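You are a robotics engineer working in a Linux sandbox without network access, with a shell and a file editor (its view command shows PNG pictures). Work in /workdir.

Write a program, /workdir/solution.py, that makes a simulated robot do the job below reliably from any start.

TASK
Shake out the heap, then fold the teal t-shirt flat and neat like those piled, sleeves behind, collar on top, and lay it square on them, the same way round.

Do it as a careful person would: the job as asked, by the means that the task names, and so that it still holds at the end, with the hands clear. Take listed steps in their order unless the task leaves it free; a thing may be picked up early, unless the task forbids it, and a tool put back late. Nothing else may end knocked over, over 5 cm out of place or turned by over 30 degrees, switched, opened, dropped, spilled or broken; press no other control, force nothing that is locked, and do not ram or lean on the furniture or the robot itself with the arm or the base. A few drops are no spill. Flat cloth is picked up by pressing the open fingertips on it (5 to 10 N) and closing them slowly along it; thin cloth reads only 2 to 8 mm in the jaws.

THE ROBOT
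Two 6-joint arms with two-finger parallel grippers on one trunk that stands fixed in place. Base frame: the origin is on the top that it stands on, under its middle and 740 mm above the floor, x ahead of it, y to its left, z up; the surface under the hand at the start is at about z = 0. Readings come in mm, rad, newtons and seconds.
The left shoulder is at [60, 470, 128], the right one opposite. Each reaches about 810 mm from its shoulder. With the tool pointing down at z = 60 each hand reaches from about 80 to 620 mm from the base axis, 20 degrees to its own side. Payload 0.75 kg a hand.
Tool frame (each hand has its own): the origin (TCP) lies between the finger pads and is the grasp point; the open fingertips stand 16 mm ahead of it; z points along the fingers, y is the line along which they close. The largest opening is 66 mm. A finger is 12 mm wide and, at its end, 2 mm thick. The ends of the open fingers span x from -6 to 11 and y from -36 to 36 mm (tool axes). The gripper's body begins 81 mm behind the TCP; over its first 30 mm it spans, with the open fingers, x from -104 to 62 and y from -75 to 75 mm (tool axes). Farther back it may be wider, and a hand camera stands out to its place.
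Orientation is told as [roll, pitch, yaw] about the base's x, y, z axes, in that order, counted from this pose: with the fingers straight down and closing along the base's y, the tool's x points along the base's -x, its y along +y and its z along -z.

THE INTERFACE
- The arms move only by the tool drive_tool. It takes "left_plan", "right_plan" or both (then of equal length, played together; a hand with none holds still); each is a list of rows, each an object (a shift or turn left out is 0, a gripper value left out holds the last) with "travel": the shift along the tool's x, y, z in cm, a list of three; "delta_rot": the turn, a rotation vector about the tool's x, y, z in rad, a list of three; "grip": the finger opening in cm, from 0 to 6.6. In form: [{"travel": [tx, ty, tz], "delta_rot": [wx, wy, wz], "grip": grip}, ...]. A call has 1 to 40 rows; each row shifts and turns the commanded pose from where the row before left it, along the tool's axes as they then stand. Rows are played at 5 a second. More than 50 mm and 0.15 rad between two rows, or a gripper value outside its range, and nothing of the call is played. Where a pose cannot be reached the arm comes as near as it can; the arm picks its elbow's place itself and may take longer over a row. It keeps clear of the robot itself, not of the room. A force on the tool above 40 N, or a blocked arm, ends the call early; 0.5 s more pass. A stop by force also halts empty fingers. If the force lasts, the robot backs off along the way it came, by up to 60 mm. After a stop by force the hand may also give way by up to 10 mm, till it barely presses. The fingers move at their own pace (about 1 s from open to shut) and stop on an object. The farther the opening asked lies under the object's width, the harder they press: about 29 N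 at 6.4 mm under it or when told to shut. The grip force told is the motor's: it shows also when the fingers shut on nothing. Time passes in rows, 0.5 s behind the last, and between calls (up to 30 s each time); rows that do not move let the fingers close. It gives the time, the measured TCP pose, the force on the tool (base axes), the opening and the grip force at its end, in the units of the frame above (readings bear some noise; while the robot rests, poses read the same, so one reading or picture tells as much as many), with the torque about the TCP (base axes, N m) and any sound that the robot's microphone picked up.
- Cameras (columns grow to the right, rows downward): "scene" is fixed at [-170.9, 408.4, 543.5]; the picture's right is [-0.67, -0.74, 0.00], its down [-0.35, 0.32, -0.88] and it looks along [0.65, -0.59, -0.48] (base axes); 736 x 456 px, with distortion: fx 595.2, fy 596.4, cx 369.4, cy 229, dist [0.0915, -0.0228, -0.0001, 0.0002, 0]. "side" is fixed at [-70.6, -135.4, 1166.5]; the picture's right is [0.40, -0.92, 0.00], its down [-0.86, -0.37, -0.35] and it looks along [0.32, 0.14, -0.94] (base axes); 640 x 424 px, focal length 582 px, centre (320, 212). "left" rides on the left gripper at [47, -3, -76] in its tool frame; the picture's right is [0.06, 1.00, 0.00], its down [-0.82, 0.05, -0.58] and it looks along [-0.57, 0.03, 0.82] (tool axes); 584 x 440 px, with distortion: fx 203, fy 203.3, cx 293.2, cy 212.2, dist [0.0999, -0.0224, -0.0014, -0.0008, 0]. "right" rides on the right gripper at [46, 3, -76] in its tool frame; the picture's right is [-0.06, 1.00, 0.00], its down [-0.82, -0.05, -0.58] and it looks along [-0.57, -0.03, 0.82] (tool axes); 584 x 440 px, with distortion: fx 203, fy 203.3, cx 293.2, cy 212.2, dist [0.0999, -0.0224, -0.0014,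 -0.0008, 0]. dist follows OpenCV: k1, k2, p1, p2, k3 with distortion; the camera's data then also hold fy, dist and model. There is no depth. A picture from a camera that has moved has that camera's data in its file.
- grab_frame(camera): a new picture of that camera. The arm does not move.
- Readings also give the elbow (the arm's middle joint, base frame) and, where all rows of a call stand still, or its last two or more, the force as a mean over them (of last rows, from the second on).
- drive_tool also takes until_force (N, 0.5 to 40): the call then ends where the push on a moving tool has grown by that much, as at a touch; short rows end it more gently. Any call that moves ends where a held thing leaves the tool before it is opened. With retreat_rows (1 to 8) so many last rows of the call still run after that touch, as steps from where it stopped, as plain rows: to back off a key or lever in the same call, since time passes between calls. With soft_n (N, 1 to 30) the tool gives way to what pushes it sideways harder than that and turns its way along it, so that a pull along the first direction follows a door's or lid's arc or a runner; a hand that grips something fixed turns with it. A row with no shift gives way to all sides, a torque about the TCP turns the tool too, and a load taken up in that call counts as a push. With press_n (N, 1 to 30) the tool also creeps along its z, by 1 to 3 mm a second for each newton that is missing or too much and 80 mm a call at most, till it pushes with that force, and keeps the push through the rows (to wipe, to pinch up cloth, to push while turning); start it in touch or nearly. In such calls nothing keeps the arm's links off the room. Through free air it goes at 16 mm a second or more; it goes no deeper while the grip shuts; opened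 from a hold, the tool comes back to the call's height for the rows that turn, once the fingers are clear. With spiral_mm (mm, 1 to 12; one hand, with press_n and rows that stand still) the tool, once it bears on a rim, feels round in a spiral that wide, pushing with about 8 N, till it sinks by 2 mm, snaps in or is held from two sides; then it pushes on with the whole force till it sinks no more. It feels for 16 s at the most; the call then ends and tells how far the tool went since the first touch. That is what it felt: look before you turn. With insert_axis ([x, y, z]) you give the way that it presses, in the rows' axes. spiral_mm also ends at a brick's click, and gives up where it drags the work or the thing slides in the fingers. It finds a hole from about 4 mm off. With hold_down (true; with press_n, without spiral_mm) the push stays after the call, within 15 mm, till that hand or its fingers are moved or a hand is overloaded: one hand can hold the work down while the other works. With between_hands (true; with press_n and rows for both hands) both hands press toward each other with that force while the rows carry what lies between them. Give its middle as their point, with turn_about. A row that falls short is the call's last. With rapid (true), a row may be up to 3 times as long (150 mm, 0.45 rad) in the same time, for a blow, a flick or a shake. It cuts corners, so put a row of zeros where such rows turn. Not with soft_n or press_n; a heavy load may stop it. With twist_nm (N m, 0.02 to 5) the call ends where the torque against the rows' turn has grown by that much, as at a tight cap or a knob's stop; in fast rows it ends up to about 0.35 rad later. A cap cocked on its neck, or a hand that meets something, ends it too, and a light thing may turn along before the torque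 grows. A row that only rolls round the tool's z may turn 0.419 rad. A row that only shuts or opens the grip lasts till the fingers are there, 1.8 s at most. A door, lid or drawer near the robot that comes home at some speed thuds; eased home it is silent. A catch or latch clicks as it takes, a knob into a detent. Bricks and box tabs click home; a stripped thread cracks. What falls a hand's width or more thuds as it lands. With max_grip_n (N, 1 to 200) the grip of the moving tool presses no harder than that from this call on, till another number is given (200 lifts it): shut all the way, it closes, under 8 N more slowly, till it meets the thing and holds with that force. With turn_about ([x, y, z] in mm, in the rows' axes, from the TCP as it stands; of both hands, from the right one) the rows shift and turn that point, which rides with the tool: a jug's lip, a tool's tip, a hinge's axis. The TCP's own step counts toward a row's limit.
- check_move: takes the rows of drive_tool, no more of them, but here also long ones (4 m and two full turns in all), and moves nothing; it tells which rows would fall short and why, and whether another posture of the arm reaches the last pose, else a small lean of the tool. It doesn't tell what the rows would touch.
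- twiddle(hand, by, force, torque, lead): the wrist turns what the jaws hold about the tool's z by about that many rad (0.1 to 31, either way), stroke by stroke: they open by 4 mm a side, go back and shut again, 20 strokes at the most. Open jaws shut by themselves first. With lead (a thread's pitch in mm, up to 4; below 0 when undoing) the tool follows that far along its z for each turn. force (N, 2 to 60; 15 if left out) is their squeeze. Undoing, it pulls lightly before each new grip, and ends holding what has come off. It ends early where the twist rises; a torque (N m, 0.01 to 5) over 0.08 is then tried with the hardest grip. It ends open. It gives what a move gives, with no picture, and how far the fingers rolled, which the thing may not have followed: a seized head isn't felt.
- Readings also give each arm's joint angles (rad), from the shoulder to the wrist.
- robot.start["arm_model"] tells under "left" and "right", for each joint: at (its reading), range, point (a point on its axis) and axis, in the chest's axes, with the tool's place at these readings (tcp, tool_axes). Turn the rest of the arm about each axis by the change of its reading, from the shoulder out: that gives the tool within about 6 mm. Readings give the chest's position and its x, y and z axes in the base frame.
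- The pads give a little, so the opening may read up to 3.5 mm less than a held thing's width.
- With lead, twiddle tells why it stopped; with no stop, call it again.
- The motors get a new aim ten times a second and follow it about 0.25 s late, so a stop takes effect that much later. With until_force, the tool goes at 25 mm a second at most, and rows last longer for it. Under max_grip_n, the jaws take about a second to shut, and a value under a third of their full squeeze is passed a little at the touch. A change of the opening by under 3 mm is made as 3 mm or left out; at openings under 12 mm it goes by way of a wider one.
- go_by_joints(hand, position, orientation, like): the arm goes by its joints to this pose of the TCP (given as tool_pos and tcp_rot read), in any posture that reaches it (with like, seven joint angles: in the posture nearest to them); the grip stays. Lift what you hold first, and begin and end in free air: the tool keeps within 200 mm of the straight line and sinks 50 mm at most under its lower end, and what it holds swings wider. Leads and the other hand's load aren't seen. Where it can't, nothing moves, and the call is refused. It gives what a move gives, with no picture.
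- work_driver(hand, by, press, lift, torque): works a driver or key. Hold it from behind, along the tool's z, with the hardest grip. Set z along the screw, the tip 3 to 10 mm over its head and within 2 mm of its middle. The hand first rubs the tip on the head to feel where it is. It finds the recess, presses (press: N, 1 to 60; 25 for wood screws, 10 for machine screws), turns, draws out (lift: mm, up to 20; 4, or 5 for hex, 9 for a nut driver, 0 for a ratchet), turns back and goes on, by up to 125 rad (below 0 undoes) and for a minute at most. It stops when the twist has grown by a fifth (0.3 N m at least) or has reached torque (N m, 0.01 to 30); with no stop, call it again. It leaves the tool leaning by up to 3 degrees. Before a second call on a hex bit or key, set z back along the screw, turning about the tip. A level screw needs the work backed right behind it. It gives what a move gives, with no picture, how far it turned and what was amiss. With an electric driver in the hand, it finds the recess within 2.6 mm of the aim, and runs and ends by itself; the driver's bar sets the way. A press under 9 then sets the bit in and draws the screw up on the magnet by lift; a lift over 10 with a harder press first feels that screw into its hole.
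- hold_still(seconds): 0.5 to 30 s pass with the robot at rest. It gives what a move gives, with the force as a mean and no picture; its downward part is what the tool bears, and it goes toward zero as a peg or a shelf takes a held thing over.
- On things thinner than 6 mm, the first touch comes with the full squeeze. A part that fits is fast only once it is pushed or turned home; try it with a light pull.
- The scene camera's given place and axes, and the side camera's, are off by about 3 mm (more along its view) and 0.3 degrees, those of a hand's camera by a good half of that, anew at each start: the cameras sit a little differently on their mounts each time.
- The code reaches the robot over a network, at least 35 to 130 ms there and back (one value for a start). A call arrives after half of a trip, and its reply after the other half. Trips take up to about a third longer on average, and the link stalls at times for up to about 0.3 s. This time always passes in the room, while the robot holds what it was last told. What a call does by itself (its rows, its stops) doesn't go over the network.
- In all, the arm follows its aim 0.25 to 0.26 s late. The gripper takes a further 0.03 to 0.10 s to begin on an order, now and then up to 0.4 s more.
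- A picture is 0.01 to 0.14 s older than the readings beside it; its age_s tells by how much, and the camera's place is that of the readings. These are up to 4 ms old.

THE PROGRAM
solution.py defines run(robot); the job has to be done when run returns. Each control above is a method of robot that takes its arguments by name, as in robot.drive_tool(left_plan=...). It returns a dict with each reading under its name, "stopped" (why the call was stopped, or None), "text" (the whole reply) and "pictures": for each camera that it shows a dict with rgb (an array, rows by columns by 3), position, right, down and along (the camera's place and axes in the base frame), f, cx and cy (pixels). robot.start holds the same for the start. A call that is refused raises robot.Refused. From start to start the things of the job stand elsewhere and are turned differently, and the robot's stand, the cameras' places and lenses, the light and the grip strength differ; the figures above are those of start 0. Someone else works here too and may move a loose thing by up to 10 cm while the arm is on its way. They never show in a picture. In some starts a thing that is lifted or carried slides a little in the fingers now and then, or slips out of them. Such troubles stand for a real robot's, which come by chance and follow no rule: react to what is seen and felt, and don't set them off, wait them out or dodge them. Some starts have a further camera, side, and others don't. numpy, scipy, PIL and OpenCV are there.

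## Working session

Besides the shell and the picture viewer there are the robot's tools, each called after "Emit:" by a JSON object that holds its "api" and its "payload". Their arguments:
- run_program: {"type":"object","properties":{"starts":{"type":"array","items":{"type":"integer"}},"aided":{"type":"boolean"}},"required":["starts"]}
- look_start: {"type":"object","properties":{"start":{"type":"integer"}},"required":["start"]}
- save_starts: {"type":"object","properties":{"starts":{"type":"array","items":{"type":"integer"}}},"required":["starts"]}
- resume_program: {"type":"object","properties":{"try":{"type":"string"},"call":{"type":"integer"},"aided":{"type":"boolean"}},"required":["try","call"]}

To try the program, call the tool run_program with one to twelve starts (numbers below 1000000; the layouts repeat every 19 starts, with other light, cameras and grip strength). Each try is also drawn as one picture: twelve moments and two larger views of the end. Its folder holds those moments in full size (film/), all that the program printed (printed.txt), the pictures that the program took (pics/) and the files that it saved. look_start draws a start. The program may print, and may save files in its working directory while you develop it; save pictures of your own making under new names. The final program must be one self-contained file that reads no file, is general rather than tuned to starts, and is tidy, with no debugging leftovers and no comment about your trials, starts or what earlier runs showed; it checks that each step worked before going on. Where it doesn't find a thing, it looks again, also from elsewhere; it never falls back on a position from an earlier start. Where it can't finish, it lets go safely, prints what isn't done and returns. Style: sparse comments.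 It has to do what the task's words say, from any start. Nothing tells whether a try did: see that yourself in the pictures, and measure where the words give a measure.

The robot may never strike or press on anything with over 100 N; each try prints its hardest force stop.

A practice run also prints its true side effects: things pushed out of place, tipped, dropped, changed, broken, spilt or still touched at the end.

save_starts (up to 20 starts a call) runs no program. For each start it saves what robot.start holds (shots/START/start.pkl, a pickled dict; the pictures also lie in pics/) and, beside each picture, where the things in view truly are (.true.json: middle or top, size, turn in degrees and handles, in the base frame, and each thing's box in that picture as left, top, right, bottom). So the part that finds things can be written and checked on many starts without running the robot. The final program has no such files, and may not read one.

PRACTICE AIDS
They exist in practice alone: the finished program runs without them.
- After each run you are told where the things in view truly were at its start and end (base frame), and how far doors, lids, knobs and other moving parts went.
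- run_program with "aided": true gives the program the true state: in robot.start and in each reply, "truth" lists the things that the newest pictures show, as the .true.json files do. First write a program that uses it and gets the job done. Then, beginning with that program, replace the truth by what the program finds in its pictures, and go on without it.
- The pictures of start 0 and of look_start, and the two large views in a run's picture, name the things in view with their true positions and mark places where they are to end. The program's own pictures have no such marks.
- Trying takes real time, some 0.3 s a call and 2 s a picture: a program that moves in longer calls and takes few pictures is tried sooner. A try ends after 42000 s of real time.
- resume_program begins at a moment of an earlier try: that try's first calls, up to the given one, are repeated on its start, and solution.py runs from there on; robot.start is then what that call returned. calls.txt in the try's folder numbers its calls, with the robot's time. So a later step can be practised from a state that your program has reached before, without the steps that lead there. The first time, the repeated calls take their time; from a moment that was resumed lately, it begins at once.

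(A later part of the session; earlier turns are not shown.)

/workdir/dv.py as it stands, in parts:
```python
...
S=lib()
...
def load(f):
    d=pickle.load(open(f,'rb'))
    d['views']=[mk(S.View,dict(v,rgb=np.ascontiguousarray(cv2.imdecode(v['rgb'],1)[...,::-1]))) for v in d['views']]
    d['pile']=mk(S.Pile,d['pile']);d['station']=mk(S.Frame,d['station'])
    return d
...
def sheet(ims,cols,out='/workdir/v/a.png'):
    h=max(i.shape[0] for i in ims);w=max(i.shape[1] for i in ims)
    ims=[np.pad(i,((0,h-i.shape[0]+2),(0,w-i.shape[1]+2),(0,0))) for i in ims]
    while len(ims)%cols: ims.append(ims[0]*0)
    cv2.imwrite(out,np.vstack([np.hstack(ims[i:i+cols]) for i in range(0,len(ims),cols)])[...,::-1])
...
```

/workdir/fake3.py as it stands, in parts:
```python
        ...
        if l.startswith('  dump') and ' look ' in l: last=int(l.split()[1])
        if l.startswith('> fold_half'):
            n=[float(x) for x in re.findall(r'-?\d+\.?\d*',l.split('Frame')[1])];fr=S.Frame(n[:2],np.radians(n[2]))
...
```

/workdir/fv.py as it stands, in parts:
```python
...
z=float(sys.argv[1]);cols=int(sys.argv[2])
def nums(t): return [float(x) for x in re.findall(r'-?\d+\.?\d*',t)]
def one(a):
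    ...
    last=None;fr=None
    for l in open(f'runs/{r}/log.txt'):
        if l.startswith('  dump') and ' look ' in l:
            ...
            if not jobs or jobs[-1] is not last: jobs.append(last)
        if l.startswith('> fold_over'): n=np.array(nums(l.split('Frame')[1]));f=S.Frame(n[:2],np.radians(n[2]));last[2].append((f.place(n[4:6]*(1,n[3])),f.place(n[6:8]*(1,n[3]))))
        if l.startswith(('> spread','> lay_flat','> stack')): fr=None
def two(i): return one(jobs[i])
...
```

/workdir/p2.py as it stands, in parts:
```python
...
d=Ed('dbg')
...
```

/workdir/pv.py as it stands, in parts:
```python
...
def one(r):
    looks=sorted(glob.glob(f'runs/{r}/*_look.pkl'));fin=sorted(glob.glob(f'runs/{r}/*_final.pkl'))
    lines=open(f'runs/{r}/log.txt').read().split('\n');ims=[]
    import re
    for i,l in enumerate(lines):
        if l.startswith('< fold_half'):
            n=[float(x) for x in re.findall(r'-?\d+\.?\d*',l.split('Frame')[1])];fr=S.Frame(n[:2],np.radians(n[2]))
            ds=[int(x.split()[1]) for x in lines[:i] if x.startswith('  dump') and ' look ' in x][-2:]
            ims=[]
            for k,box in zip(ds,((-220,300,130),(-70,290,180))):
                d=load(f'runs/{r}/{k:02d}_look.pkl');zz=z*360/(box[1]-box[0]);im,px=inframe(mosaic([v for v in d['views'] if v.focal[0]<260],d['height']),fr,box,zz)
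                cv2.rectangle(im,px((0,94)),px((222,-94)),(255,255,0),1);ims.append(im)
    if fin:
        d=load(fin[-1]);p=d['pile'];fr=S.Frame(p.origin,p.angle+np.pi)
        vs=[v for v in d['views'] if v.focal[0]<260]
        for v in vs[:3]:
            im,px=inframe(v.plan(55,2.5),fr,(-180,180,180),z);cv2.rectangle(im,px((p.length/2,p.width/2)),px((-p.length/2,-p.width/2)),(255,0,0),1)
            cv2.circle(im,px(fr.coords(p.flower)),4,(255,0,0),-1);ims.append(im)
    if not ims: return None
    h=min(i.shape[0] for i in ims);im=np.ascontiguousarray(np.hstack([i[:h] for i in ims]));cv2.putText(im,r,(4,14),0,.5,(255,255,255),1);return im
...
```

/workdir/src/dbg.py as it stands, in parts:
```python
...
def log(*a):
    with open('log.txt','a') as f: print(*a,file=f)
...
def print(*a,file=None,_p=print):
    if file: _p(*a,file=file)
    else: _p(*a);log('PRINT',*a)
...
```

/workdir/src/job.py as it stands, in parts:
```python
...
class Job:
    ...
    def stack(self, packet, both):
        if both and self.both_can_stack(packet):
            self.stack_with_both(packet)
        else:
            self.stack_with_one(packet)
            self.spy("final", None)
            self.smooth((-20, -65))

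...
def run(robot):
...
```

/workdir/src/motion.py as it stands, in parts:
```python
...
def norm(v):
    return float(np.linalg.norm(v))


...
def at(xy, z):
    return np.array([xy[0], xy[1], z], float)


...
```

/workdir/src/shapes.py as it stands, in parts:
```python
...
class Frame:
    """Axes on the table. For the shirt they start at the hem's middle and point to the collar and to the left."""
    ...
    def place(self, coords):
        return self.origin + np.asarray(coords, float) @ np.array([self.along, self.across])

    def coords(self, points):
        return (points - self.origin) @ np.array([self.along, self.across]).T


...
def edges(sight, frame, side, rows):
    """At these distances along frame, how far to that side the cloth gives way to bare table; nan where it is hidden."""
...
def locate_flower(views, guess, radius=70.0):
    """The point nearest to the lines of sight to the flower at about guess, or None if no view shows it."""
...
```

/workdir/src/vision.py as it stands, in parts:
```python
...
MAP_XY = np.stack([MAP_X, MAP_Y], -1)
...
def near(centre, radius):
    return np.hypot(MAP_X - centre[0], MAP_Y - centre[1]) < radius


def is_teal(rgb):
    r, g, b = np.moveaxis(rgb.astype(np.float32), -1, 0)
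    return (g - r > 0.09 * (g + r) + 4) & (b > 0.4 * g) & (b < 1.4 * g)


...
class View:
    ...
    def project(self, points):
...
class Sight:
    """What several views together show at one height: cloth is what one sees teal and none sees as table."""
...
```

View /workdir/v/a.png

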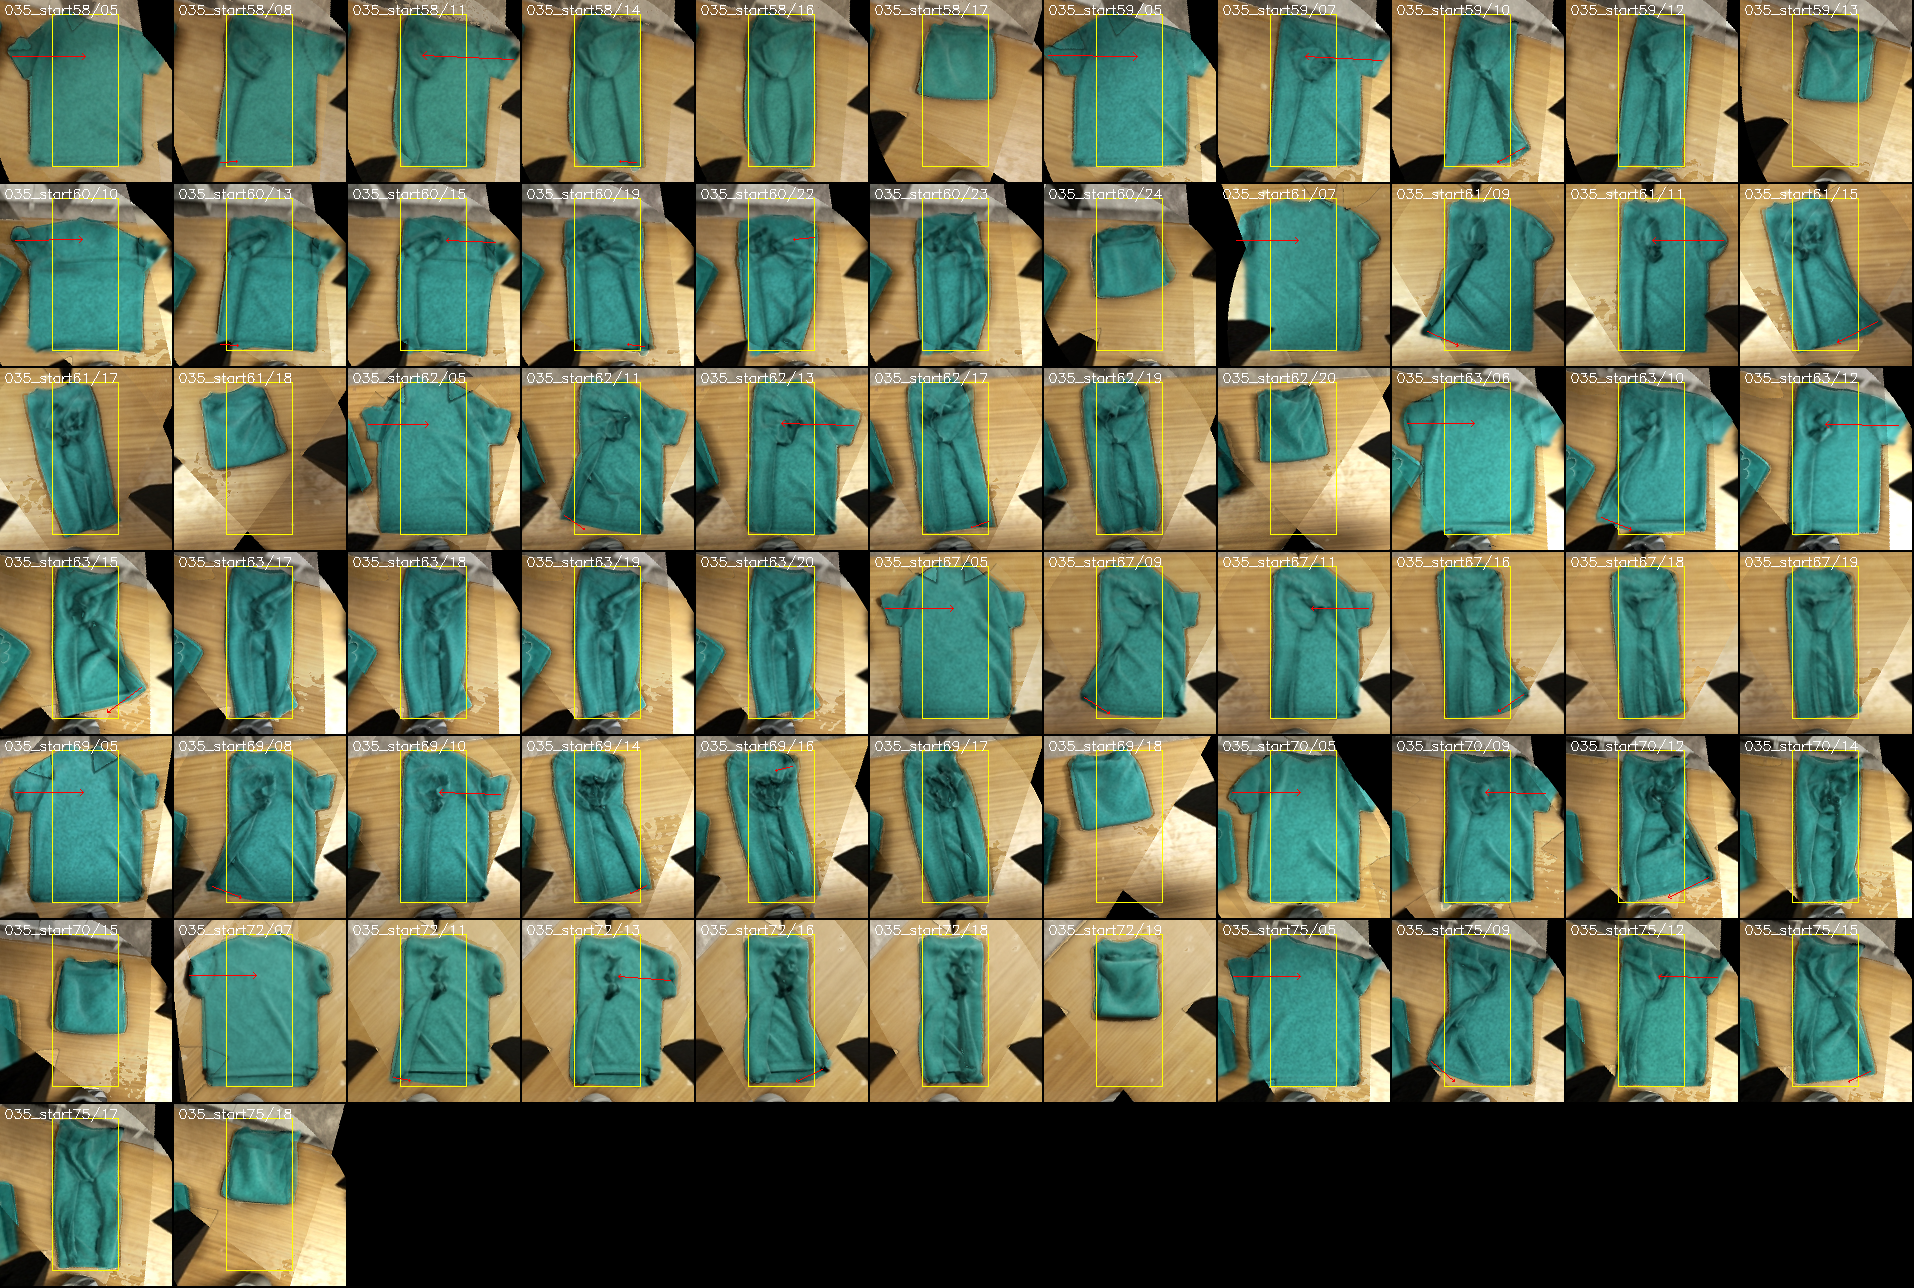

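```bash
cd /workdir && cat > ce.py <<'E'
from dv import *
import re
from multiprocessing import Pool
def nums(t): return [float(x) for x in re.findall(r'-?\d+\.?\d*',t)]
rows=np.r_[20:420:30]
def one(r):
    out=[r];fr=None
    for l in open(r+'/log.txt'):
        if l.startswith('> fold_over'):
            n=nums(l.split('Frame')[1]);fr=S.Frame(n[:2],np.radians(n[2]));side=n[3];out.append(f' fold {side:.0f} {n[4:8]}')
        if l.startswith(('> spread','> lay_flat','> fold_half')): fr=None
        if l.startswith('  dump') and fr:
            t=l.split();d=load(f'{r}/{int(t[1]):02d}_{t[2]}.pkl')
            s=S.Sight(d['views'],d['height'],d['pile'],2.5 if t[2]=='hold' else 1.3)
            f=lambda e:' '.join('  .' if np.isnan(x) else f'{x:3.0f}' for x in e)
            out.append(f'   {t[2]} '+f(S.edges(s,fr,side,rows))+'  | '+f(S.edges(s,fr,-side,rows)))
    return '\n'.join(out)
print(*Pool(2).map(one,[f for a in sys.argv[1:] for f in sorted(glob.glob('runs/'+a))]),sep='\n')
E
python ce.py 035_start58 035_start61 035_start62 035_start67 035_start69 035_start75
```

```text
runs/035_start58
 fold 1 [315.0, 207.9, 315.0, 1.6]
   hold 125 125 123 119 115 111 107 105 105 103 101  97  93  85  | 155 159 157 157 157 157 159 161 163 219 237   .   .   .
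   hold 119 117 113 109 105  99  95  93  93  91  91  89  81  77  | 155 159 157 157 159 157 159 161 163 219 237   .   .   .
   look 123 125 123 119 115 111 107 101  97  97  95  93  91  85  | 155 159 157 159 159 159 161 161 163 219 237   .   .   .
 fold 1 [12.1, 113.1, 14.0, 63.1]
   hold   .   .  97 101 105 109 111 107 103 101 101  95  87  79  | 143 143 143 147 147 149 153 157 203 227 237 219   .   .
   hold   .   .  93  99 101 107 109 107 103 101 101  95  87  81  | 143 143 143 147 147 149 153 157 203 227 237 219 173  89
   look  95 105 109 113 113 113 111 107 105 103 101  97  93  85  | 143 145 145 147 149 151 153 157 203 225 239 223   .   .
 fold -1 [315.0, 234.6, 315.0, -25.0]
   hold 113 111 111 109 107 105 101 101 101 101 101 103  95   .  |  65  73  81  87  89  91  91  87  85  85   .   .   .   .
   hold 103 103 101  99  99  97  97  95  93  93  95  97  93   .  |  65  75  81  89  91  93  93  89  87  85  81   .   .   .
   look 109 109 107 107 105 103 101  99  97  95  95  97  93   .  |  69  83  91  95  97  99  99  97  95  93  91  91  87  77
 fold -1 [14.3, 97.4, 14.0, 47.4]
   hold  69  71  73  79   .   .   .  95  95  95  95  95  89   .  |   .   .   .   .  93  93  95  93  91  91  91  89  85  75
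   look  93  97  99  99  99 101 101  99  97  97  97  97  91   .  |  65  81  87  93  97  97  99  97  95  93  91  91  89  79
runs/035_start61
 fold 1 [315.0, 191.3, 315.0, 16.4]
   hold   . 145 135 123 115 107  97   .  99  95  95  93  95  87  | 151 153 153 155 157 157 157 157   .   . 207 175 155   .
   look  47 153 147 129 117 107  95  91  89  89  87  87  83  79  | 155 157 155 159 157 159 159 159 167 203 213 185 159 105
 fold 1 [50.6, 137.9, 14.0, 49.8]
   hold  91  89  89  91  91  91  89  89  91  89  89  87  87  79  | 157 157 157 157 161 159 159 159 167   . 207 177 157  97
   look  81  83  85  89  89  89  89  89  89  89  89  87  85  81  | 161 161 161 161 161 161 161 161 167 201 211 187 161 107
 fold -1 [315.0, 204.0, 315.0, 3.7]
   hold 157 155 141 123 109 103 101  99 109 111 113 111  99  95  |  83  85  87  87  89  89  89  89  89  89  89  85  83  79
   hold   . 163 147 129 107  93  87  83  85  85  87  75  73  69  |  81  85  89  93  95  99 101 105 107 113 115 113 111 109
   hold  39 135 155 135 107  85  75  65   .  57  55   .  39  29  |  81  87  93 101 107 115 121 129 135 141 145 147 151 147
   look  29 127 161 143 113  89  77  67  55  45  37  31   .   .  |  81  89  97 105 115 123 133 141 149 155 163 169 173 159
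 fold -1 [45.0, 157.0, 14.0, 30.7]
   hold  85  87  83  85  87  91  93  95  97  99 109 113 111 103  |  71   .  75  77  79  83  85  85  87  87  85  85  83  77
   look  95  91  91  99  99 101 103 103 105 107 109 111 107 105  |  69  71  75  77  81  83  85  85  87  87  85  85  83  77
runs/035_start62
 fold 1 [315.0, 187.8, 315.0, 15.1]
   hold  85   .   . 123 115 107  99  89  93  95  95  89  89  83  | 149 153 153 155 155 157 153 153 195 207 215 215 137  95
   hold  79 133 127 121 111 101  93  85  91  95  97  91  89  83  | 149 153 153 155 155 155 153 153 195 207 215 215 137  95
   hold  61 131 123 115 107  97  89  79   .  91  91  85  85  81  | 149 151 153 155 155 157 155 155 195 207 215 215 137  95
   hold  53 129 121 113 103  93  85  75   .  89  91  83  85  81  | 149 153 153 155 155 157 153 155 195 207 215 215 137  95
   hold  39 129 119 111 101  91  83  73   .   .  89  81  85  79  | 149 151 153 155 155 157 153 155 195 207 215 215 137  95
   look  39 133 125 117 109  99  89  83  81  83  85  83  83  81  | 151 153 155 155 157 157 155 155 195 205 217 219 139  99
 fold 1 [52.4, 120.1, 14.0, 62.7]
   hold   .   .   .   .  87  85  85  85  83  87  87  87  85  79  | 155 155 155 157 155 157 155 155 193 205 215 217 137  95
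   look  91  91  93  93  91  89  89  89  89  87  87  87  85  81  | 153 155 157 157 157 157 157 157 189 203 215 219 141  99
 fold -1 [315.0, 205.0, 315.0, -2.2]
   hold 113 109 107 103 101 101  97  95  97 103 109 107  93  83  |  81  83  85  87  85  85  85  85  85  87  85  83  79   .
   hold 101 101  99  95  93  91  85  83  83  89  89  91  73  63  |  83  83  87  89  89  93  95  95  99 101 101 103  99  91
   hold   . 101  97  91  83  79  69  63  57  61  55  55  41  29  |  79  83  91  97 101 105 111 115 123 129 133 133 133 133
   look  59 105 101  93  89  83  75  67  61  53  47  43  35   .  |  83  89  95 101 103 109 113 119 125 129 133 137 139 139
 fold -1 [21.7, 95.4, 14.0, 45.4]
   hold   .   .   .   .  85  87  89  91  91  91  93  95  95  89  |   .  75   .  81  83  83  85  87  87  87  83  83  79  75
   look  77  81  85  89  93  93  93  93  95  95  93  93  91  85  |  73  77  81  83  87  85  83  85  89  87  85  83  81  77
runs/035_start67
 fold 1 [315.0, 200.3, 315.0, 7.5]
   hold 109 149 139 121 105  97  95  93   . 103 103  97  97  95  | 153 151 153 153 155 157 155 155 165 191 195 195 117   .
   hold  99 143 137 115   .   .  85  83   .   .  95  93  93  91  | 153 151 153 153 155 157 157 155 165 191 195 195 119   .
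   hold  87 135 139 115  93  81  77  77   .   .  91  85  89  87  | 153 151 153 153 155 157 157 155 165 191 195 195 117   .
   look  85 135 139 119 103  91  85  83  83  87  87  87  87  87  | 155 153 157 157 155 157 157 155 163 191 195 193 115  83
 fold 1 [59.6, 129.9, 14.0, 57.8]
   hold  91   .  89  89  89  85  85  83  91  93  93  93  91  87  | 153 151 153 153 157 155 155 155   . 189 195 195 117  81
   look  93  93  91  93  93  91  89  87  87  89  89  89  89  87  | 157 153 155 155 157 155 157 155 159 189 195 193 115  81
 fold -1 [315.0, 185.8, 315.0, 21.9]
   hold 123 157 145 137 127 115 103  97 101 103 107 119   .   .  |  87  87  89  89  87  85  85  85  85  85  87  91  81  79
   hold 105 147 139 125 109  95  89  89  91  95  97 117   .  85  |  87  87  89  91  89  87  87  85  85  89  91  87   .  81
   hold  97 143 139 121 103  87  83  81  83  85  97 103   .  79  |  87  87  89  91  91  89  89  89  91  95  97  95   .  89
   hold  83 133 143 123 101  83  73  71  71  75  85  87   .   .  |  87  87  91  93  95  95  97  97 101 107 111 107 101 103
   look  83 131 145 125 103  81  75  71  69  69  69  67  67  57  |  91  89  91  95  97 101 103 105 109 111 115 117 115 113
 fold -1 [56.0, 132.0, 14.0, 55.7]
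   hold  95   .   .  79  83  85  87  89  89  95  97 101 105  89  |  89  81  87  87  89  87  85  83  83  83  83  85  81  75
   look  95  83  83  83  85  87  89  89  91  95  97  97  97  87  |  83  83  87  89  89  89  89  89  87  87  87  87  85  81
runs/035_start69
 fold 1 [315.0, 199.8, 315.0, 5.5]
   hold  93 141 129 115 105  93  87  85  89  91  91  91  87  81  | 153 157 155 155 155 157 159 157 157 197 201 207 123  87
   hold  85 141 127 113 103  91  83  83  87  91  91  87  85  81  | 153 157 155 155 155 157 159 157 157 197 201 207 125  87
   look  85 147 135 121 109  99  89  89  89  91  91  89  87  83  | 157 157 155 157 157 159 159 159 157 197 201 209 131  91
 fold 1 [44.0, 134.3, 14.0, 51.1]
   hold  87   .   .   .  91  89  89  85  89  89  89  89  87  83  | 147 151 153 151 153 155 155 155 155 195 199 205 121  85
   look  95  95  95  93  93  93  93  91  91  91  91  89  89  83  | 149 151 151 153 155 157 157 155 155 195 201 207 129  91
 fold -1 [315.0, 189.0, 315.0, 16.4]
   hold 121 123 119 115 111 105 101  97  93  97 113 127 105  81  |  73  77  79  81  85  85  85  85  85  87  87  91  83   .
   hold  85 119 113 109 101  95  87  81  73  77  91  91  81  63  |  71  77  81  85  91  93  97 101 101 103 111 107 101   .
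   hold   . 121 115 105  97  87  79  69  59  61  75   .  65  51  |  69  77  83  89  97 101 105 111 115 121 127 125   .   .
   look  39 129 119 111 101  89  79  67  51  41  39  39  37   .  |  71  81  87  95 105 115 123 133 141 147 155 159 163 155
 fold -1 [24.8, 106.1, 14.0, 56.1]
   hold   .   .   .   .  93  95  99  99  99 103 113 115 121 103  |  65  77  73  75  79  81  83  83  83  81  81  79  77  69
   look  85  87  91  95  99  99 101 101 101 105 113 115 119 105  |  69  71  77  77  81  81  85  85  87  85  85  83  77  73
 fold -1 [370.2, 109.6, 370.2, 59.6]
   look  73  79  85  91  95  99 101 103 101 101  97  91  87  85  |  81  87  89  91  91  91  91  89  89  85  83  77  73  65
runs/035_start75
 fold 1 [315.0, 199.9, 315.0, 7.9]
   hold  73 151   .   .   .   .   .  97 107 107 107 113   .  87  | 151 151 153 155 155 153 153 153   .   .   .   .   .   .
   hold  49 131 149   .   .   .   .  83  93  93  95  97   .   .  | 149 151 153 155 155 153 153 153   .   .   .   .   .   .
   hold  39 115 145 133   .   .   .   .  89  89  89  91   .   .  | 149 151 153 155 155 153 153 153 155   .   .   .   .   .
   look  43 125 147 135 125 111  91  83  83  85  85  83  85  81  | 149 151 153 155 155 155 155 155 159 185 199   .   .   .
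 fold 1 [69.2, 127.1, 14.0, 60.7]
   hold  95  91  93  95  95  91  91  93  91  91  89  91  93   .  | 153 157 157 157 157   . 155 155 159 185 195   .   .   .
   hold  87  85  89  93  95  91  91  93  91  91  89  89  89   .  | 153 157 157 157 157   . 155 155 159 183 195   .   .   .
   look  97  97  93  95  95  93  93  93  91  91  91  87  87  81  | 153 157 157 159 159 157 157 157 159 183 197   .   .   .
 fold -1 [315.0, 187.8, 315.0, 20.1]
   hold   . 139 133 129 123 117 109   . 119 117 115 111   .   .  |  83  83  87  89  87  89  87  85   .   .  79   .   .   .
   hold   . 141 135 125 117 105  95   . 101  93  95  93   .   .  |  79  81  85  89  89  91  89  87  87   .   .   .   .   .
   look  43 143 137 127 117 105  95  83  87  89  89  91   .   .  |  79  83  87  89  89  93  91  91  89  89  87  89  85  79
 fold -1 [42.6, 126.0, 14.0, 61.9]
   hold  85  83  83  89  93  95  93  91  91  91  91  89   .   .  |  81   .  89  91  93  95   .   .   .   .   .   .   .   .
   look  91  89  89  89  85  85  83  89  91  89  91  91   .   .  |  81  83  89  91  95  97  95  93  91  91  89  87  87  75
```

View /workdir/runs/035_start58/film.png

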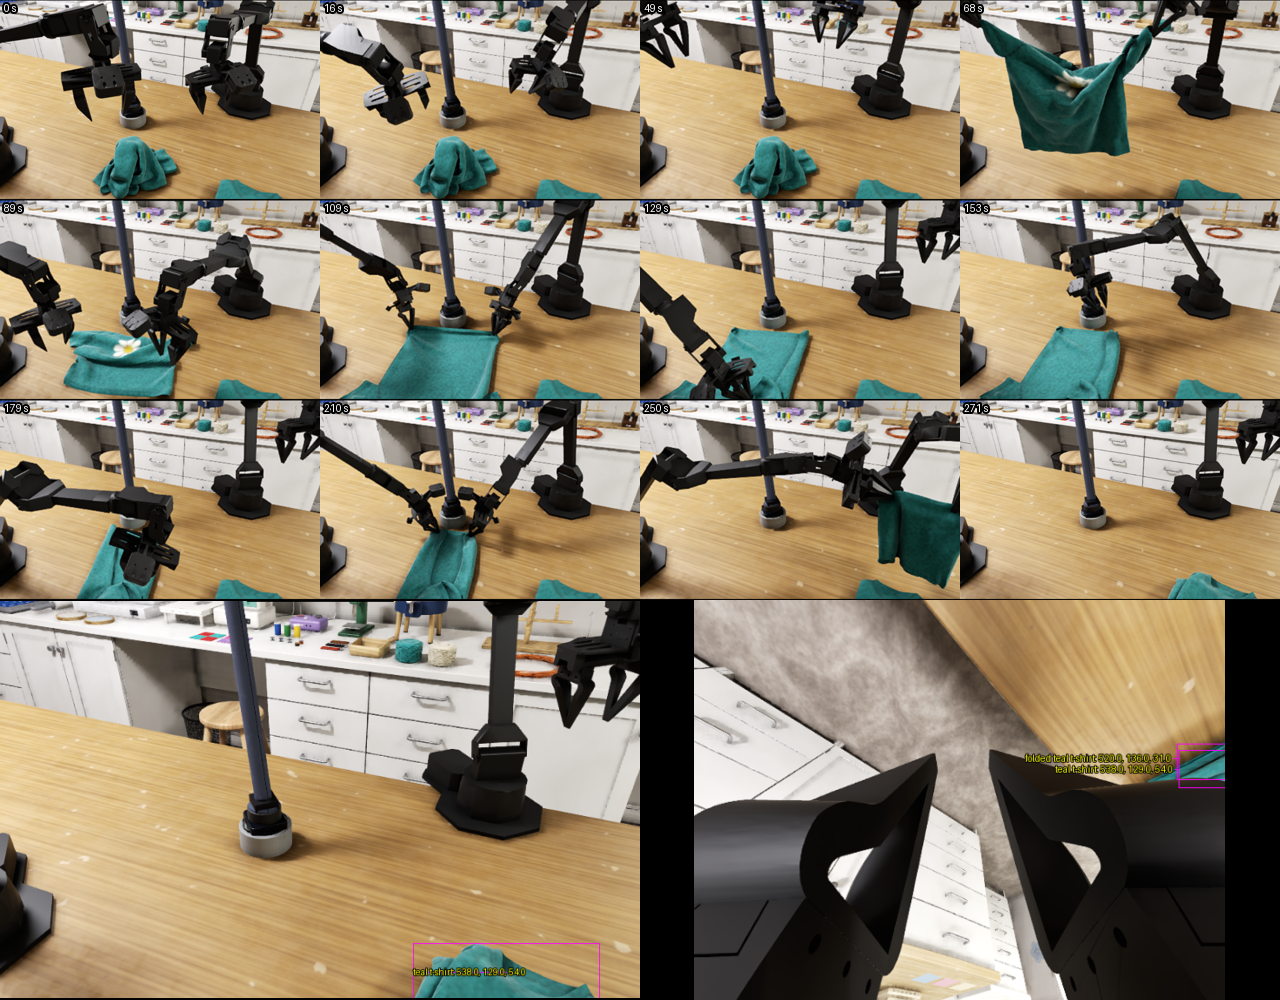

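```bash
cd /workdir && ls runs/035_start58 runs/035_start58/film | head -70; cat runs/035_start58/printed.txt | head; python -c "
from PIL import Image;import glob
for f in sorted(glob.glob('runs/035_start58/film/*')): print(f,Image.open(f).size if f.endswith(('png','jpg')) else '')"
```

```text
runs/035_start58:
01_close.pkl
02_survey.pkl
03_look.pkl
04_look.pkl
05_look.pkl
06_hold.pkl
07_hold.pkl
08_look.pkl
09_hold.pkl
10_hold.pkl
11_look.pkl
12_hold.pkl
13_hold.pkl
14_look.pkl
15_hold.pkl
16_look.pkl
17_look.pkl
18_close.pkl
20_final.pkl
calls.txt
film
film.png
log.txt
p19_hang_scene.jpg
p19_hang_side.jpg
pics
printed.txt
solution.py
state.pkl

runs/035_start58/film:
00_0s.png
01_16s.png
02_49s.png
03_68s.png
04_89s.png
05_109s.png
06_129s.png
07_153s.png
08_179s.png
09_210s.png
10_250s.png
11_271s.png
runs/035_start58/film/00_0s.png (640, 400)
runs/035_start58/film/01_16s.png (640, 400)
runs/035_start58/film/02_49s.png (640, 400)
runs/035_start58/film/03_68s.png (640, 400)
runs/035_start58/film/04_89s.png (640, 400)
runs/035_start58/film/05_109s.png (640, 400)
runs/035_start58/film/06_129s.png (640, 400)
runs/035_start58/film/07_153s.png (640, 400)
runs/035_start58/film/08_179s.png (640, 400)
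runs/035_start58/film/09_210s.png (640, 400)
runs/035_start58/film/10_250s.png (640, 400)
runs/035_start58/film/11_271s.png (640, 400)
```

```bash
cd /workdir && cat > fin.py <<'E'
"""final states, large, with measures. fin.py zoom cols run..."""
from dv import *
from multiprocessing import Pool
z=float(sys.argv[1]);cols=int(sys.argv[2])
def one(f):
    d=load(f);p=d['pile'];fr=S.Frame(p.origin,p.angle+np.pi)
    vs=[v for v in d['views'] if v.focal[0]<260]
    sv=np.stack(np.meshgrid(np.arange(165,-165,-1/z),np.arange(150,-150,-1/z),indexing='ij'),-1)
    px=lambda c:(int((150-c[1])*z),int((165-c[0])*z))
    ims=[]
    s=S.Sight(d['views'],38.);c=fr.coords(MAPS(s,p))
    fl=S.locate_flower(vs,S.at(p.flower,58.))
    ext=[c[:,0].max()-p.length/2,-c[:,0].min()-p.length/2,c[:,1].max()-p.width/2,-c[:,1].min()-p.width/2]
    txt=f[5:-13]+' c%.0f f%.0f l%.0f r%.0f'%tuple(ext);t2='none' if fl is None else 'fl %.0f %.0f z%.0f'%(*(fr.coords(fl[:2])-fr.coords(p.flower)),fl[2])
    print(txt,t2,'pile %.0fx%.0f'%(p.length,p.width))
    for v in sorted(vs,key=lambda v:S.norm(v.position[:2]-p.origin))[:int(os.environ.get('V',1))]:
        P=np.pad(fr.place(sv),((0,0),(0,0),(0,1)),constant_values=56.)
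        im=cv2.remap(v.rgb,v.project(P).astype(np.float32),None,cv2.INTER_CUBIC)
        im=np.clip(im*(125/np.percentile(im[S.is_teal(im)][:,1],60)),0,255).astype(np.uint8)
        cv2.rectangle(im,px((p.length/2,p.width/2)),px((-p.length/2,-p.width/2)),(255,0,0),1);cv2.circle(im,px(fr.coords(p.flower)),3,(255,0,0),-1)
        cv2.putText(im,txt,(3,12),0,.42,(255,255,255),1);cv2.putText(im,t2,(3,26),0,.42,(255,255,255),1);ims.append(im)
    return np.hstack(ims)
def MAPS(s,p): return S.MAP_XY[s.cloth&S.near(p.origin,260)]
fs=[f for a in sys.argv[3:] for r in sorted(glob.glob('runs/'+a)) for f in sorted(glob.glob(r+'/*_final.pkl'))[-int(os.environ.get('K',1)):]]
sheet(Pool(2).map(one,fs),cols)
E
K=2 python fin.py 1.25 5 '035_start*'
```

```text
035_start58 c9 f4 l11 r30 fl 13 6 z65 pile 224x189
035_start59 c22 f6 l5 r7 fl 14 -7 z67 pile 223x188
035_start69 c21 f-5 l15 r10 fl 18 -1 z67 pile 222x189
035_start70 c23 f-0 l10 r13 fl 22 3 z73 pile 221x190
035_start75 c23 f-4 l17 r11 fl 28 11 z76 pile 223x189
035_start60 c25 f7 l15 r40 fl 26 -6 z58 pile 224x188
035_start61 c12 f2 l10 r18 fl 12 -12 z66 pile 223x188
035_start61 c16 f6 l10 r22 fl 20 -13 z69 pile 223x188
035_start62 c22 f-2 l34 r10 fl 18 -0 z67 pile 221x186
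035_start72 c11 f7 l5 r22 fl 16 -4 z72 pile 227x190
035_start72 c15 f10 l4 r21 fl 18 -3 z72 pile 227x190
```

View /workdir/v/a.png

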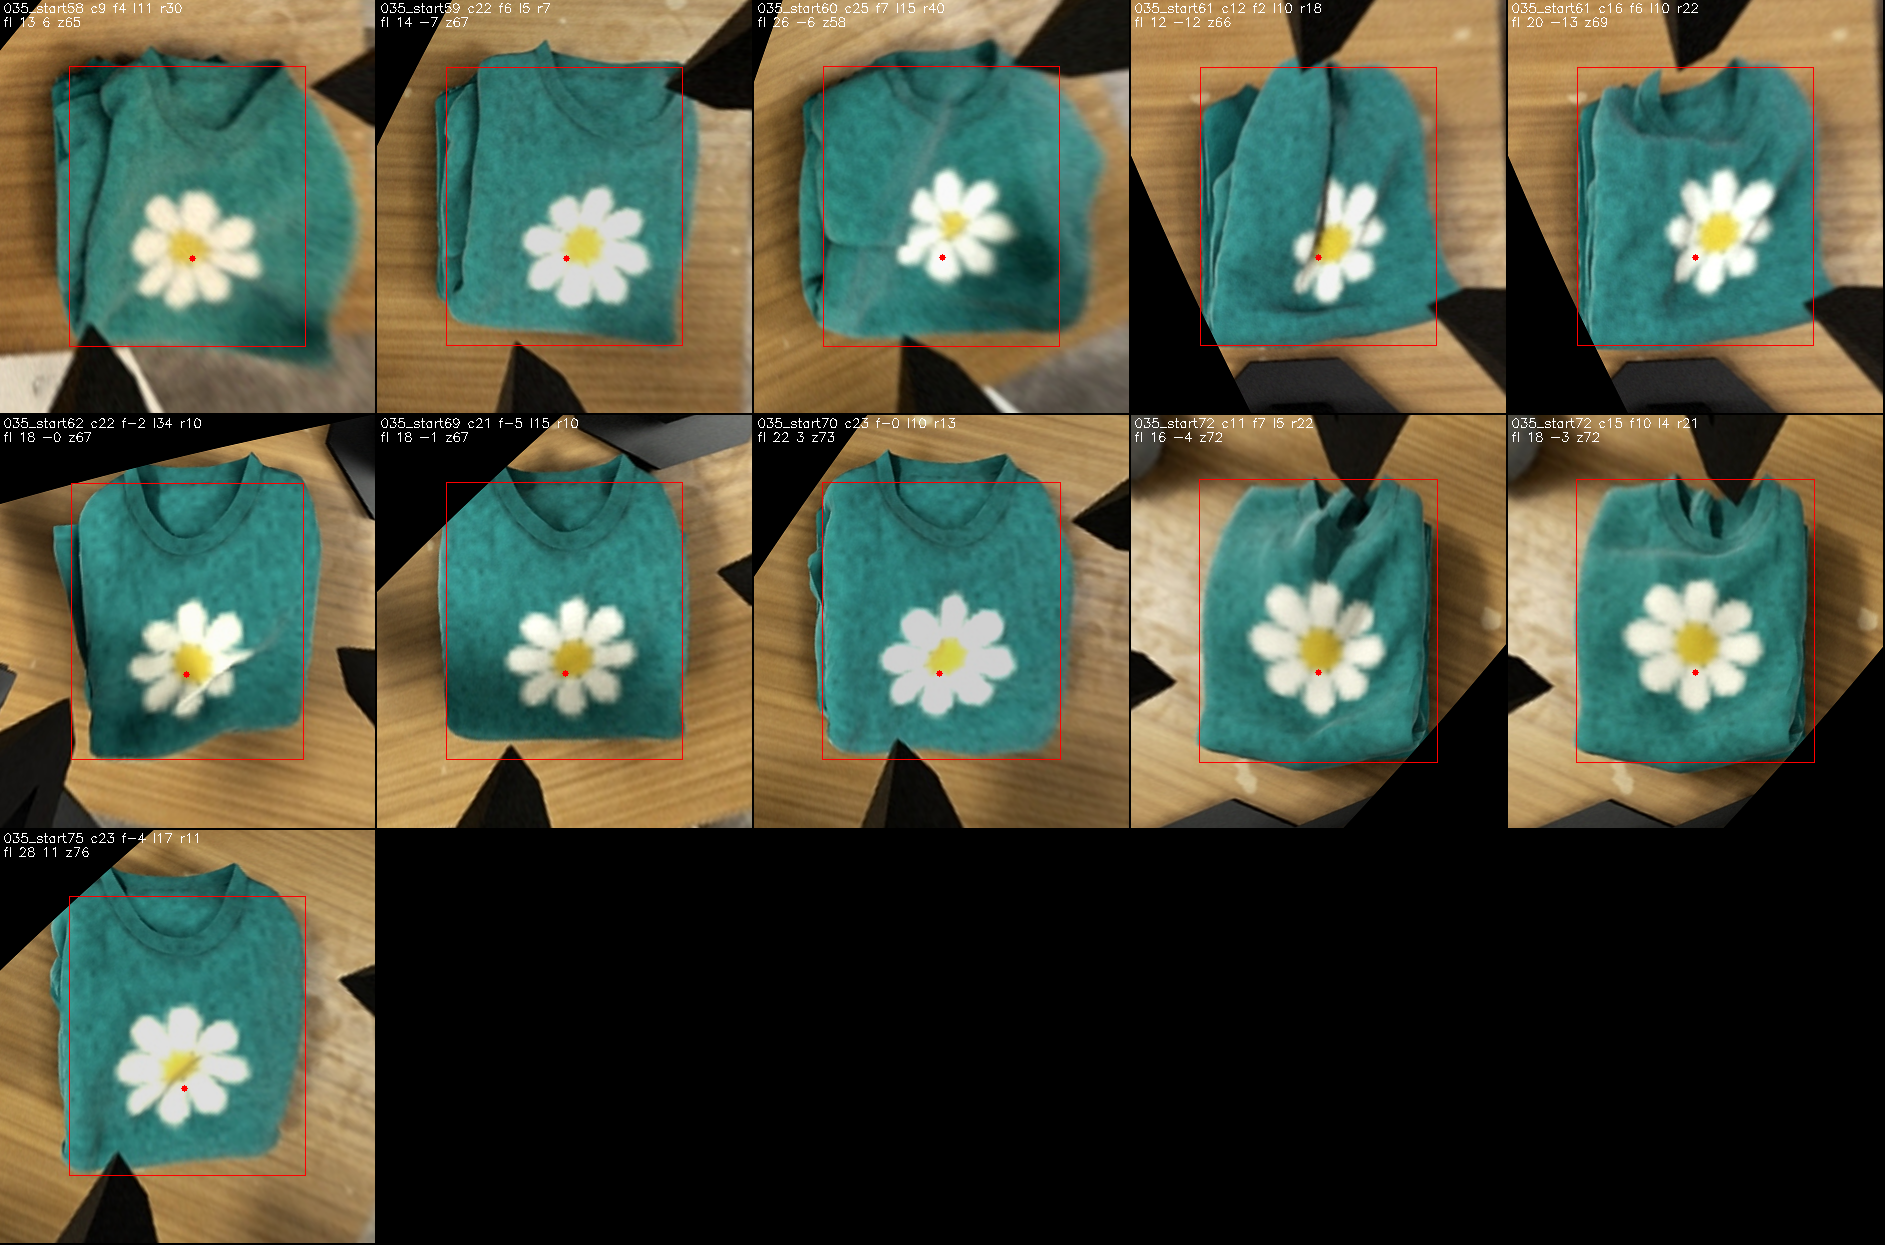

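```bash
cd /workdir && for s in 58 59 62 69 70 75; do echo == $s; awk '/> stack/,/final/' runs/035_start$s/log.txt | grep -v "reg\|both_can" | cut -c1-200 | sed -n '3,20p' | grep -v "360\.\|250\.\]"; done; python - <<'E'
import cv2,glob,numpy as np
ims=[cv2.imread(glob.glob(f'/workdir/runs/035_start{s}/p*_hang_scene.jpg')[0]) for s in (58,59,62,69,70,75)]
cv2.imwrite('/workdir/v/a.png',np.vstack([np.hstack(ims[:3]),np.hstack(ims[3:])])[:,:])
E
```

```text
== 58
< plan_grasps [{left:{yaw:-2.13, lean:[-0.3 -0.4], grip:45.00}, right:{yaw:1.01, lean:[0.3 0.4], grip:45.00}}, 8.09]
  go 181 t237 real 1755  | l [273. -58. 135.] e [ 4. -2. -1.] F [-11.  16.  -4.] o 44.9 | r [ 211. -156.  135.] e [-0.  2.  6.] F [ 1. -0.  5.] o 44.4
  go 185 t238 real 1759  | l [273. -58.  40.] e [ 3. -1.  5.] F [ 1. -2.  5.] o 44.9 | r [ 211. -156.   40.] e [1. 6. 6.] F [0. 0. 5.] o 44.4
  go 186 t240 real 1774  | l [273. -58.  -3.] e [ 4. -5. 16.] F [ 2. -3. 12.] o 44.7 | r [ 211. -156.    4.] e [0. 1. 9.] F [-2.  0. 11.] o 44.4
  go 187 t242 real 1838  | l [273. -58.  -3.] e [ 7. -5. 16.] F [-1.  3. 10.] o 6.4 | r [ 211. -156.    4.] e [3. 1. 9.] F [-1.  2.  8.] o 6.1
  go 188 t250 real 1991  | l [479. 274. 292.] e [ 5. -4. -8.] F [23. -7. 12.] o 6.4 | r [391. 197. 292.] e [ 1. -4. -3.] F [ -9. -19.  -5.] o 5.8
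  spy hang left lean [-0.4 -0.3] z axis [-1.3 -4.2 -9. ] x axis [ 7.2  5.8 -3.8] along [ 6.6 -7.6] tip [-126.5   58.9]
  go 191 t254 real 2078  | l [617. 115.  55.] e [ 1. -4.  2.] F [ 3. -2.  5.] o 6.1 | r [529.  39.  55.] e [-4.  4.  8.] F [2. 2. 6.] o 5.8
  go 192 t256 real 2134  | l [633.  96. 165.] e [  1.  -0. -25.] F [ 1. -0. -6.] o 28.1 | r [545.  20. 165.] e [  0.  -5. -17.] F [ 9.  8. -4.] o 27.8
  dump 20 final calls 201
== 59
< plan_grasps [{left:{yaw:-2.19, lean:[-0.3 -0.4], grip:45.00}, right:{yaw:0.96, lean:[0.3 0.4], grip:45.00}}, 7.88]
  go 162 t234 real 1744  | l [263. -68. 135.] e [ 4.  1. -1.] F [-10.  18.  -4.] o 45.1 | r [ 196. -163.  135.] e [2. 2. 3.] F [-0.  1.  6.] o 44.6
  go 166 t236 real 1749  | l [263. -68.  40.] e [ 4. -3.  2.] F [ 3. -2.  4.] o 45.1 | r [ 196. -163.   40.] e [4. 2. 5.] F [0. 1. 5.] o 44.6
  go 167 t238 real 1771  | l [263. -68.  -3.] e [ 3. -4. 14.] F [ 3. -2. 11.] o 44.6 | r [ 196. -163.    5.] e [5. 6. 9.] F [-2. -0. 11.] o 44.9
  go 168 t240 real 1837  | l [263. -68.  -3.] e [ 4. -5. 14.] F [ 2. -2. 11.] o 7.4 | r [ 196. -163.    5.] e [3. 7. 9.] F [-1. -2.  6.] o 5.5
  go 169 t249 real 2008  | l [416. 321. 293.] e [-2. -1. -6.] F [18. -3.  8.] o 6.9 | r [337. 236. 293.] e [ 1.  1. -7.] F [ -5. -16.  -3.] o 4.8
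  spy hang left lean [-0.3 -0.4] z axis [-3.1 -3.3 -8.9] x axis [ 5.8  6.8 -4.5] along [ 7.3 -6.8] tip [-134.1   55.8]
  go 172 t253 real 2096  | l [570. 177.  56.] e [-3. -2.  5.] F [-7.  3.  4.] o 6.9 | r [490.  92.  56.] e [-6.  5.  6.] F [-15. -15.   1.] o 5.1
  go 173 t255 real 2144  | l [588. 160. 166.] e [ -2.   1. -15.] F [19. -9.  2.] o 27.8 | r [508.  75. 166.] e [ -4.   4. -26.] F [ 9.  8. -3.] o 28.1
  dump 16 final calls 182
== 62
< plan_grasps [{left:{yaw:-1.51, lean:[ 0.  -0.5], grip:45.00}, right:{yaw:1.63, lean:[-0.   0.5], grip:45.00}}, 5.80]
  go 194 t228 real 1757  | l [273.  62. 135.] e [-0. -4. 10.] F [1. 0. 6.] o 44.6 | r [280. -54. 135.] e [-2.  2. 12.] F [0. 0. 5.] o 44.4
  go 198 t230 real 1761  | l [273.  62.  40.] e [ 1. -5. 10.] F [ 2. -1.  5.] o 44.6 | r [280. -54.  40.] e [ 2.  2. 11.] F [1. 1. 4.] o 44.4
  go 199 t231 real 1776  | l [273.  62.   1.] e [ 0. -5. 12.] F [ 2. -1.  8.] o 44.6 | r [280. -54.   1.] e [-0.  3. 13.] F [ 1. -1.  9.] o 44.4
  go 200 t232 real 1791  | l [273.  62.  -1.] e [ 0. -5. 13.] F [1. 0. 9.] o 44.6
  go 201 t233 real 1806  | l [273.  62.  -4.] e [ 1. -6. 15.] F [-0.  2. 10.] o 44.4
  go 202 t236 real 1874  | l [273.  62.  -4.] e [ 3. -5. 15.] F [ 2. -0. 10.] o 5.0 | r [280. -54.   1.] e [ 3.  3. 13.] F [ 0. -2.  7.] o 6.0
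  go 203 t242 real 2004  | l [131. 296. 291.] e [-0.  0.  3.] F [ 4. -7.  4.] o 4.8 | r [159. 184. 291.] e [-13.  -5.   4.] F [-1. -5. -0.] o 5.5
  spy hang left lean [-0.  -0.3] z axis [-0.7 -3.4 -9.4] x axis [-2.6  9.1 -3.1] along [9.7 2.5] tip [-134.7   58.5]
  go 206 t246 real 2093  | l [334. 348.  54.] e [-9. -7.  2.] F [-10.   1.  10.] o 5.0 | r [363. 235.  54.] e [-16.   6.  11.] F [ -7. -11.   6.] o 5.5
  go 207 t254 real 2247  | l [358. 354. 164.] e [-3. -2. -9.] F [ 1. -1. -6.] o 27.8 | r [387. 241. 164.] e [ -8.  -1. -17.] F [ 9.  9. -8.] o 28.6
  dump 23 final calls 216
== 69
< plan_grasps [{left:{yaw:-1.47, lean:[ 0.1 -0.5], grip:45.00}, right:{yaw:1.67, lean:[-0.1  0.5], grip:45.00}}, 6.15]
  go 194 t242 real 1817  | l [286.  70. 135.] e [-0. -3.  6.] F [ 0. -1.  5.] o 44.5 | r [298. -45. 135.] e [-2. -3.  4.] F [-0.  0.  4.] o 44.5
  go 198 t244 real 1821  | l [286.  70.  40.] e [-0. -4.  6.] F [ 2. -2.  4.] o 44.5 | r [298. -45.  40.] e [-1. -0.  6.] F [1. 1. 5.] o 44.5
  go 199 t245 real 1837  | l [286.  70.   1.] e [ 1. -3. 11.] F [ 1. -1.  8.] o 44.5 | r [298. -45.  -0.] e [ 3.  4. 13.] F [-2. -2. 14.] o 44.5
  go 200 t246 real 1855  | l [286.  70.  -1.] e [ 2. -4. 12.] F [-1.  1. 11.] o 44.5
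  go 201 t249 real 1922  | l [286.  70.  -1.] e [ 7. -4. 13.] F [-0.  1.  9.] o 6.5 | r [298. -45.  -0.] e [ 7.  4. 13.] F [ 2.  1. 12.] o 6.1
  go 202 t256 real 2063  | l [145. 390. 292.] e [ 1. -0.  3.] F [ 2. -4.  6.] o 6.1 | r [111. 279. 292.] e [ 2. -3. -7.] F [  1. -15.  -3.] o 5.8
  spy hang left lean [-0.1 -0.3] z axis [-1.2 -3.7 -9.2] x axis [ 3.   8.7 -3.8] along [ 9.6 -3. ] tip [-133.    58.3]
  go 205 t260 real 2140  | l [346. 328.  55.] e [-4.  0.  3.] F [-11.   1.   2.] o 6.1 | r [311. 217.  55.] e [-13.   4.  10.] F [-6. -9.  7.] o 6.1
  go 206 t263 real 2204  | l [369. 320. 165.] e [-1.  2. -6.] F [ 0. -1. -6.] o 28.2 | r [335. 210. 165.] e [  1.  -1. -26.] F [ 1.  2. -7.] o 27.9
  dump 21 final calls 215
== 70
< plan_grasps [{left:{yaw:-2.24, lean:[-0.3 -0.4], grip:45.00}, right:{yaw:0.90, lean:[0.3 0.4], grip:45.00}}, 7.35]
  go 175 t238 real 1672  | l [206. -90. 135.] e [-0.  3. -8.] F [-8. 18. -3.] o 45.0 | r [ 133. -180.  135.] e [ 2. -3. -2.] F [ 0. -0.  5.] o 45.0
  go 179 t240 real 1678  | l [206. -90.  40.] e [ 1.  2. -1.] F [ 1. -3.  4.] o 45.0 | r [ 133. -180.   40.] e [ 4. -2.  1.] F [0. 1. 4.] o 45.0
  go 180 t241 real 1701  | l [206. -90.  -3.] e [ 4. -6. 14.] F [ 4. -5. 18.] o 44.5 | r [ 133. -180.    6.] e [4. 4. 7.] F [-2. -4. 18.] o 45.3
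  go 181 t244 real 1766  | l [206. -90.  -3.] e [ 9. -6. 15.] F [ 4. -2. 16.] o 5.6 | r [ 133. -180.    6.] e [5. 4. 7.] F [-1. -4. 17.] o 6.7
  go 182 t250 real 1893  | l [253. 239. 293.] e [ 2. -3. -2.] F [ 9. -6.  5.] o 4.6 | r [192. 140. 293.] e [ -3.   1. -12.] F [ -2. -18.  -9.] o 5.9
  spy hang left lean [-0.3 -0.4] z axis [-2.5 -4.4 -8.6] x axis [ 4.8  7.2 -5.1] along [ 8.5 -5.2] tip [-131.1   56.5]
  go 185 t254 real 2002  | l [432. 130.  56.] e [-1. -1.  4.] F [-19.  12.   6.] o 4.8 | r [372.  31.  56.] e [-11.   7.   4.] F [1. 3. 8.] o 5.9
  go 186 t256 real 2050  | l [453. 117. 166.] e [  2.  -1. -13.] F [ 24. -14.   6.] o 27.8 | r [393.  18. 166.] e [ -3.  -1. -25.] F [ 3.  2. -5.] o 27.9
  dump 18 final calls 195
== 75
< plan_grasps [{left:{yaw:-2.14, lean:[-0.3 -0.4], grip:45.00}, right:{yaw:1.00, lean:[0.3 0.4], grip:45.00}}, 5.11]
  go 185 t231 real 1677  | l [260. -79. 135.] e [-0.  4. -7.] F [-8. 14. -1.] o 45.0 | r [ 198. -177.  135.] e [ 0. -1.  3.] F [0. 1. 5.] o 45.0
  go 189 t233 real 1685  | l [260. -79.  40.] e [ 1.  4. -2.] F [ 1. -1.  4.] o 45.0 | r [ 198. -177.   40.] e [2. 0. 3.] F [0. 0. 5.] o 45.0
  go 190 t234 real 1702  | l [260. -79.  -3.] e [ 4. -5. 15.] F [-2.  7. 16.] o 44.5 | r [ 198. -177.    5.] e [2. 3. 7.] F [-4. -1. 11.] o 45.2
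  go 191 t237 real 1751  | l [260. -79.  -3.] e [ 8. -7. 15.] F [ 0.  2. 15.] o 4.5 | r [ 198. -177.    5.] e [2. 4. 7.] F [-2. -1.  8.] o 5.8
  go 192 t244 real 1866  | l [197. 251. 292.] e [ 1. -3. -2.] F [ 6. -6.  5.] o 3.8 | r [154. 143. 292.] e [-4. -1. -6.] F [ -3. -20. -11.] o 5.5
  spy hang left lean [-0.2 -0.5] z axis [-2.1 -5.1 -8.4] x axis [ 3.   7.8 -5.5] along [ 9.3 -3.7] tip [-131.3   55.7]
  go 195 t248 real 1952  | l [392. 174.  55.] e [-3. -2. -0.] F [-13.   6.   2.] o 3.8 | r [350.  66.  55.] e [-7.  3.  5.] F [-5. -5.  7.] o 5.6
  go 196 t250 real 2002  | l [415. 165. 165.] e [ -0.  -1. -16.] F [ 3. -2. -6.] o 27.8 | r [373.  57. 165.] e [ -1.  -1. -21.] F [ 1.  1. -5.] o 27.6
  dump 21 final calls 205
```

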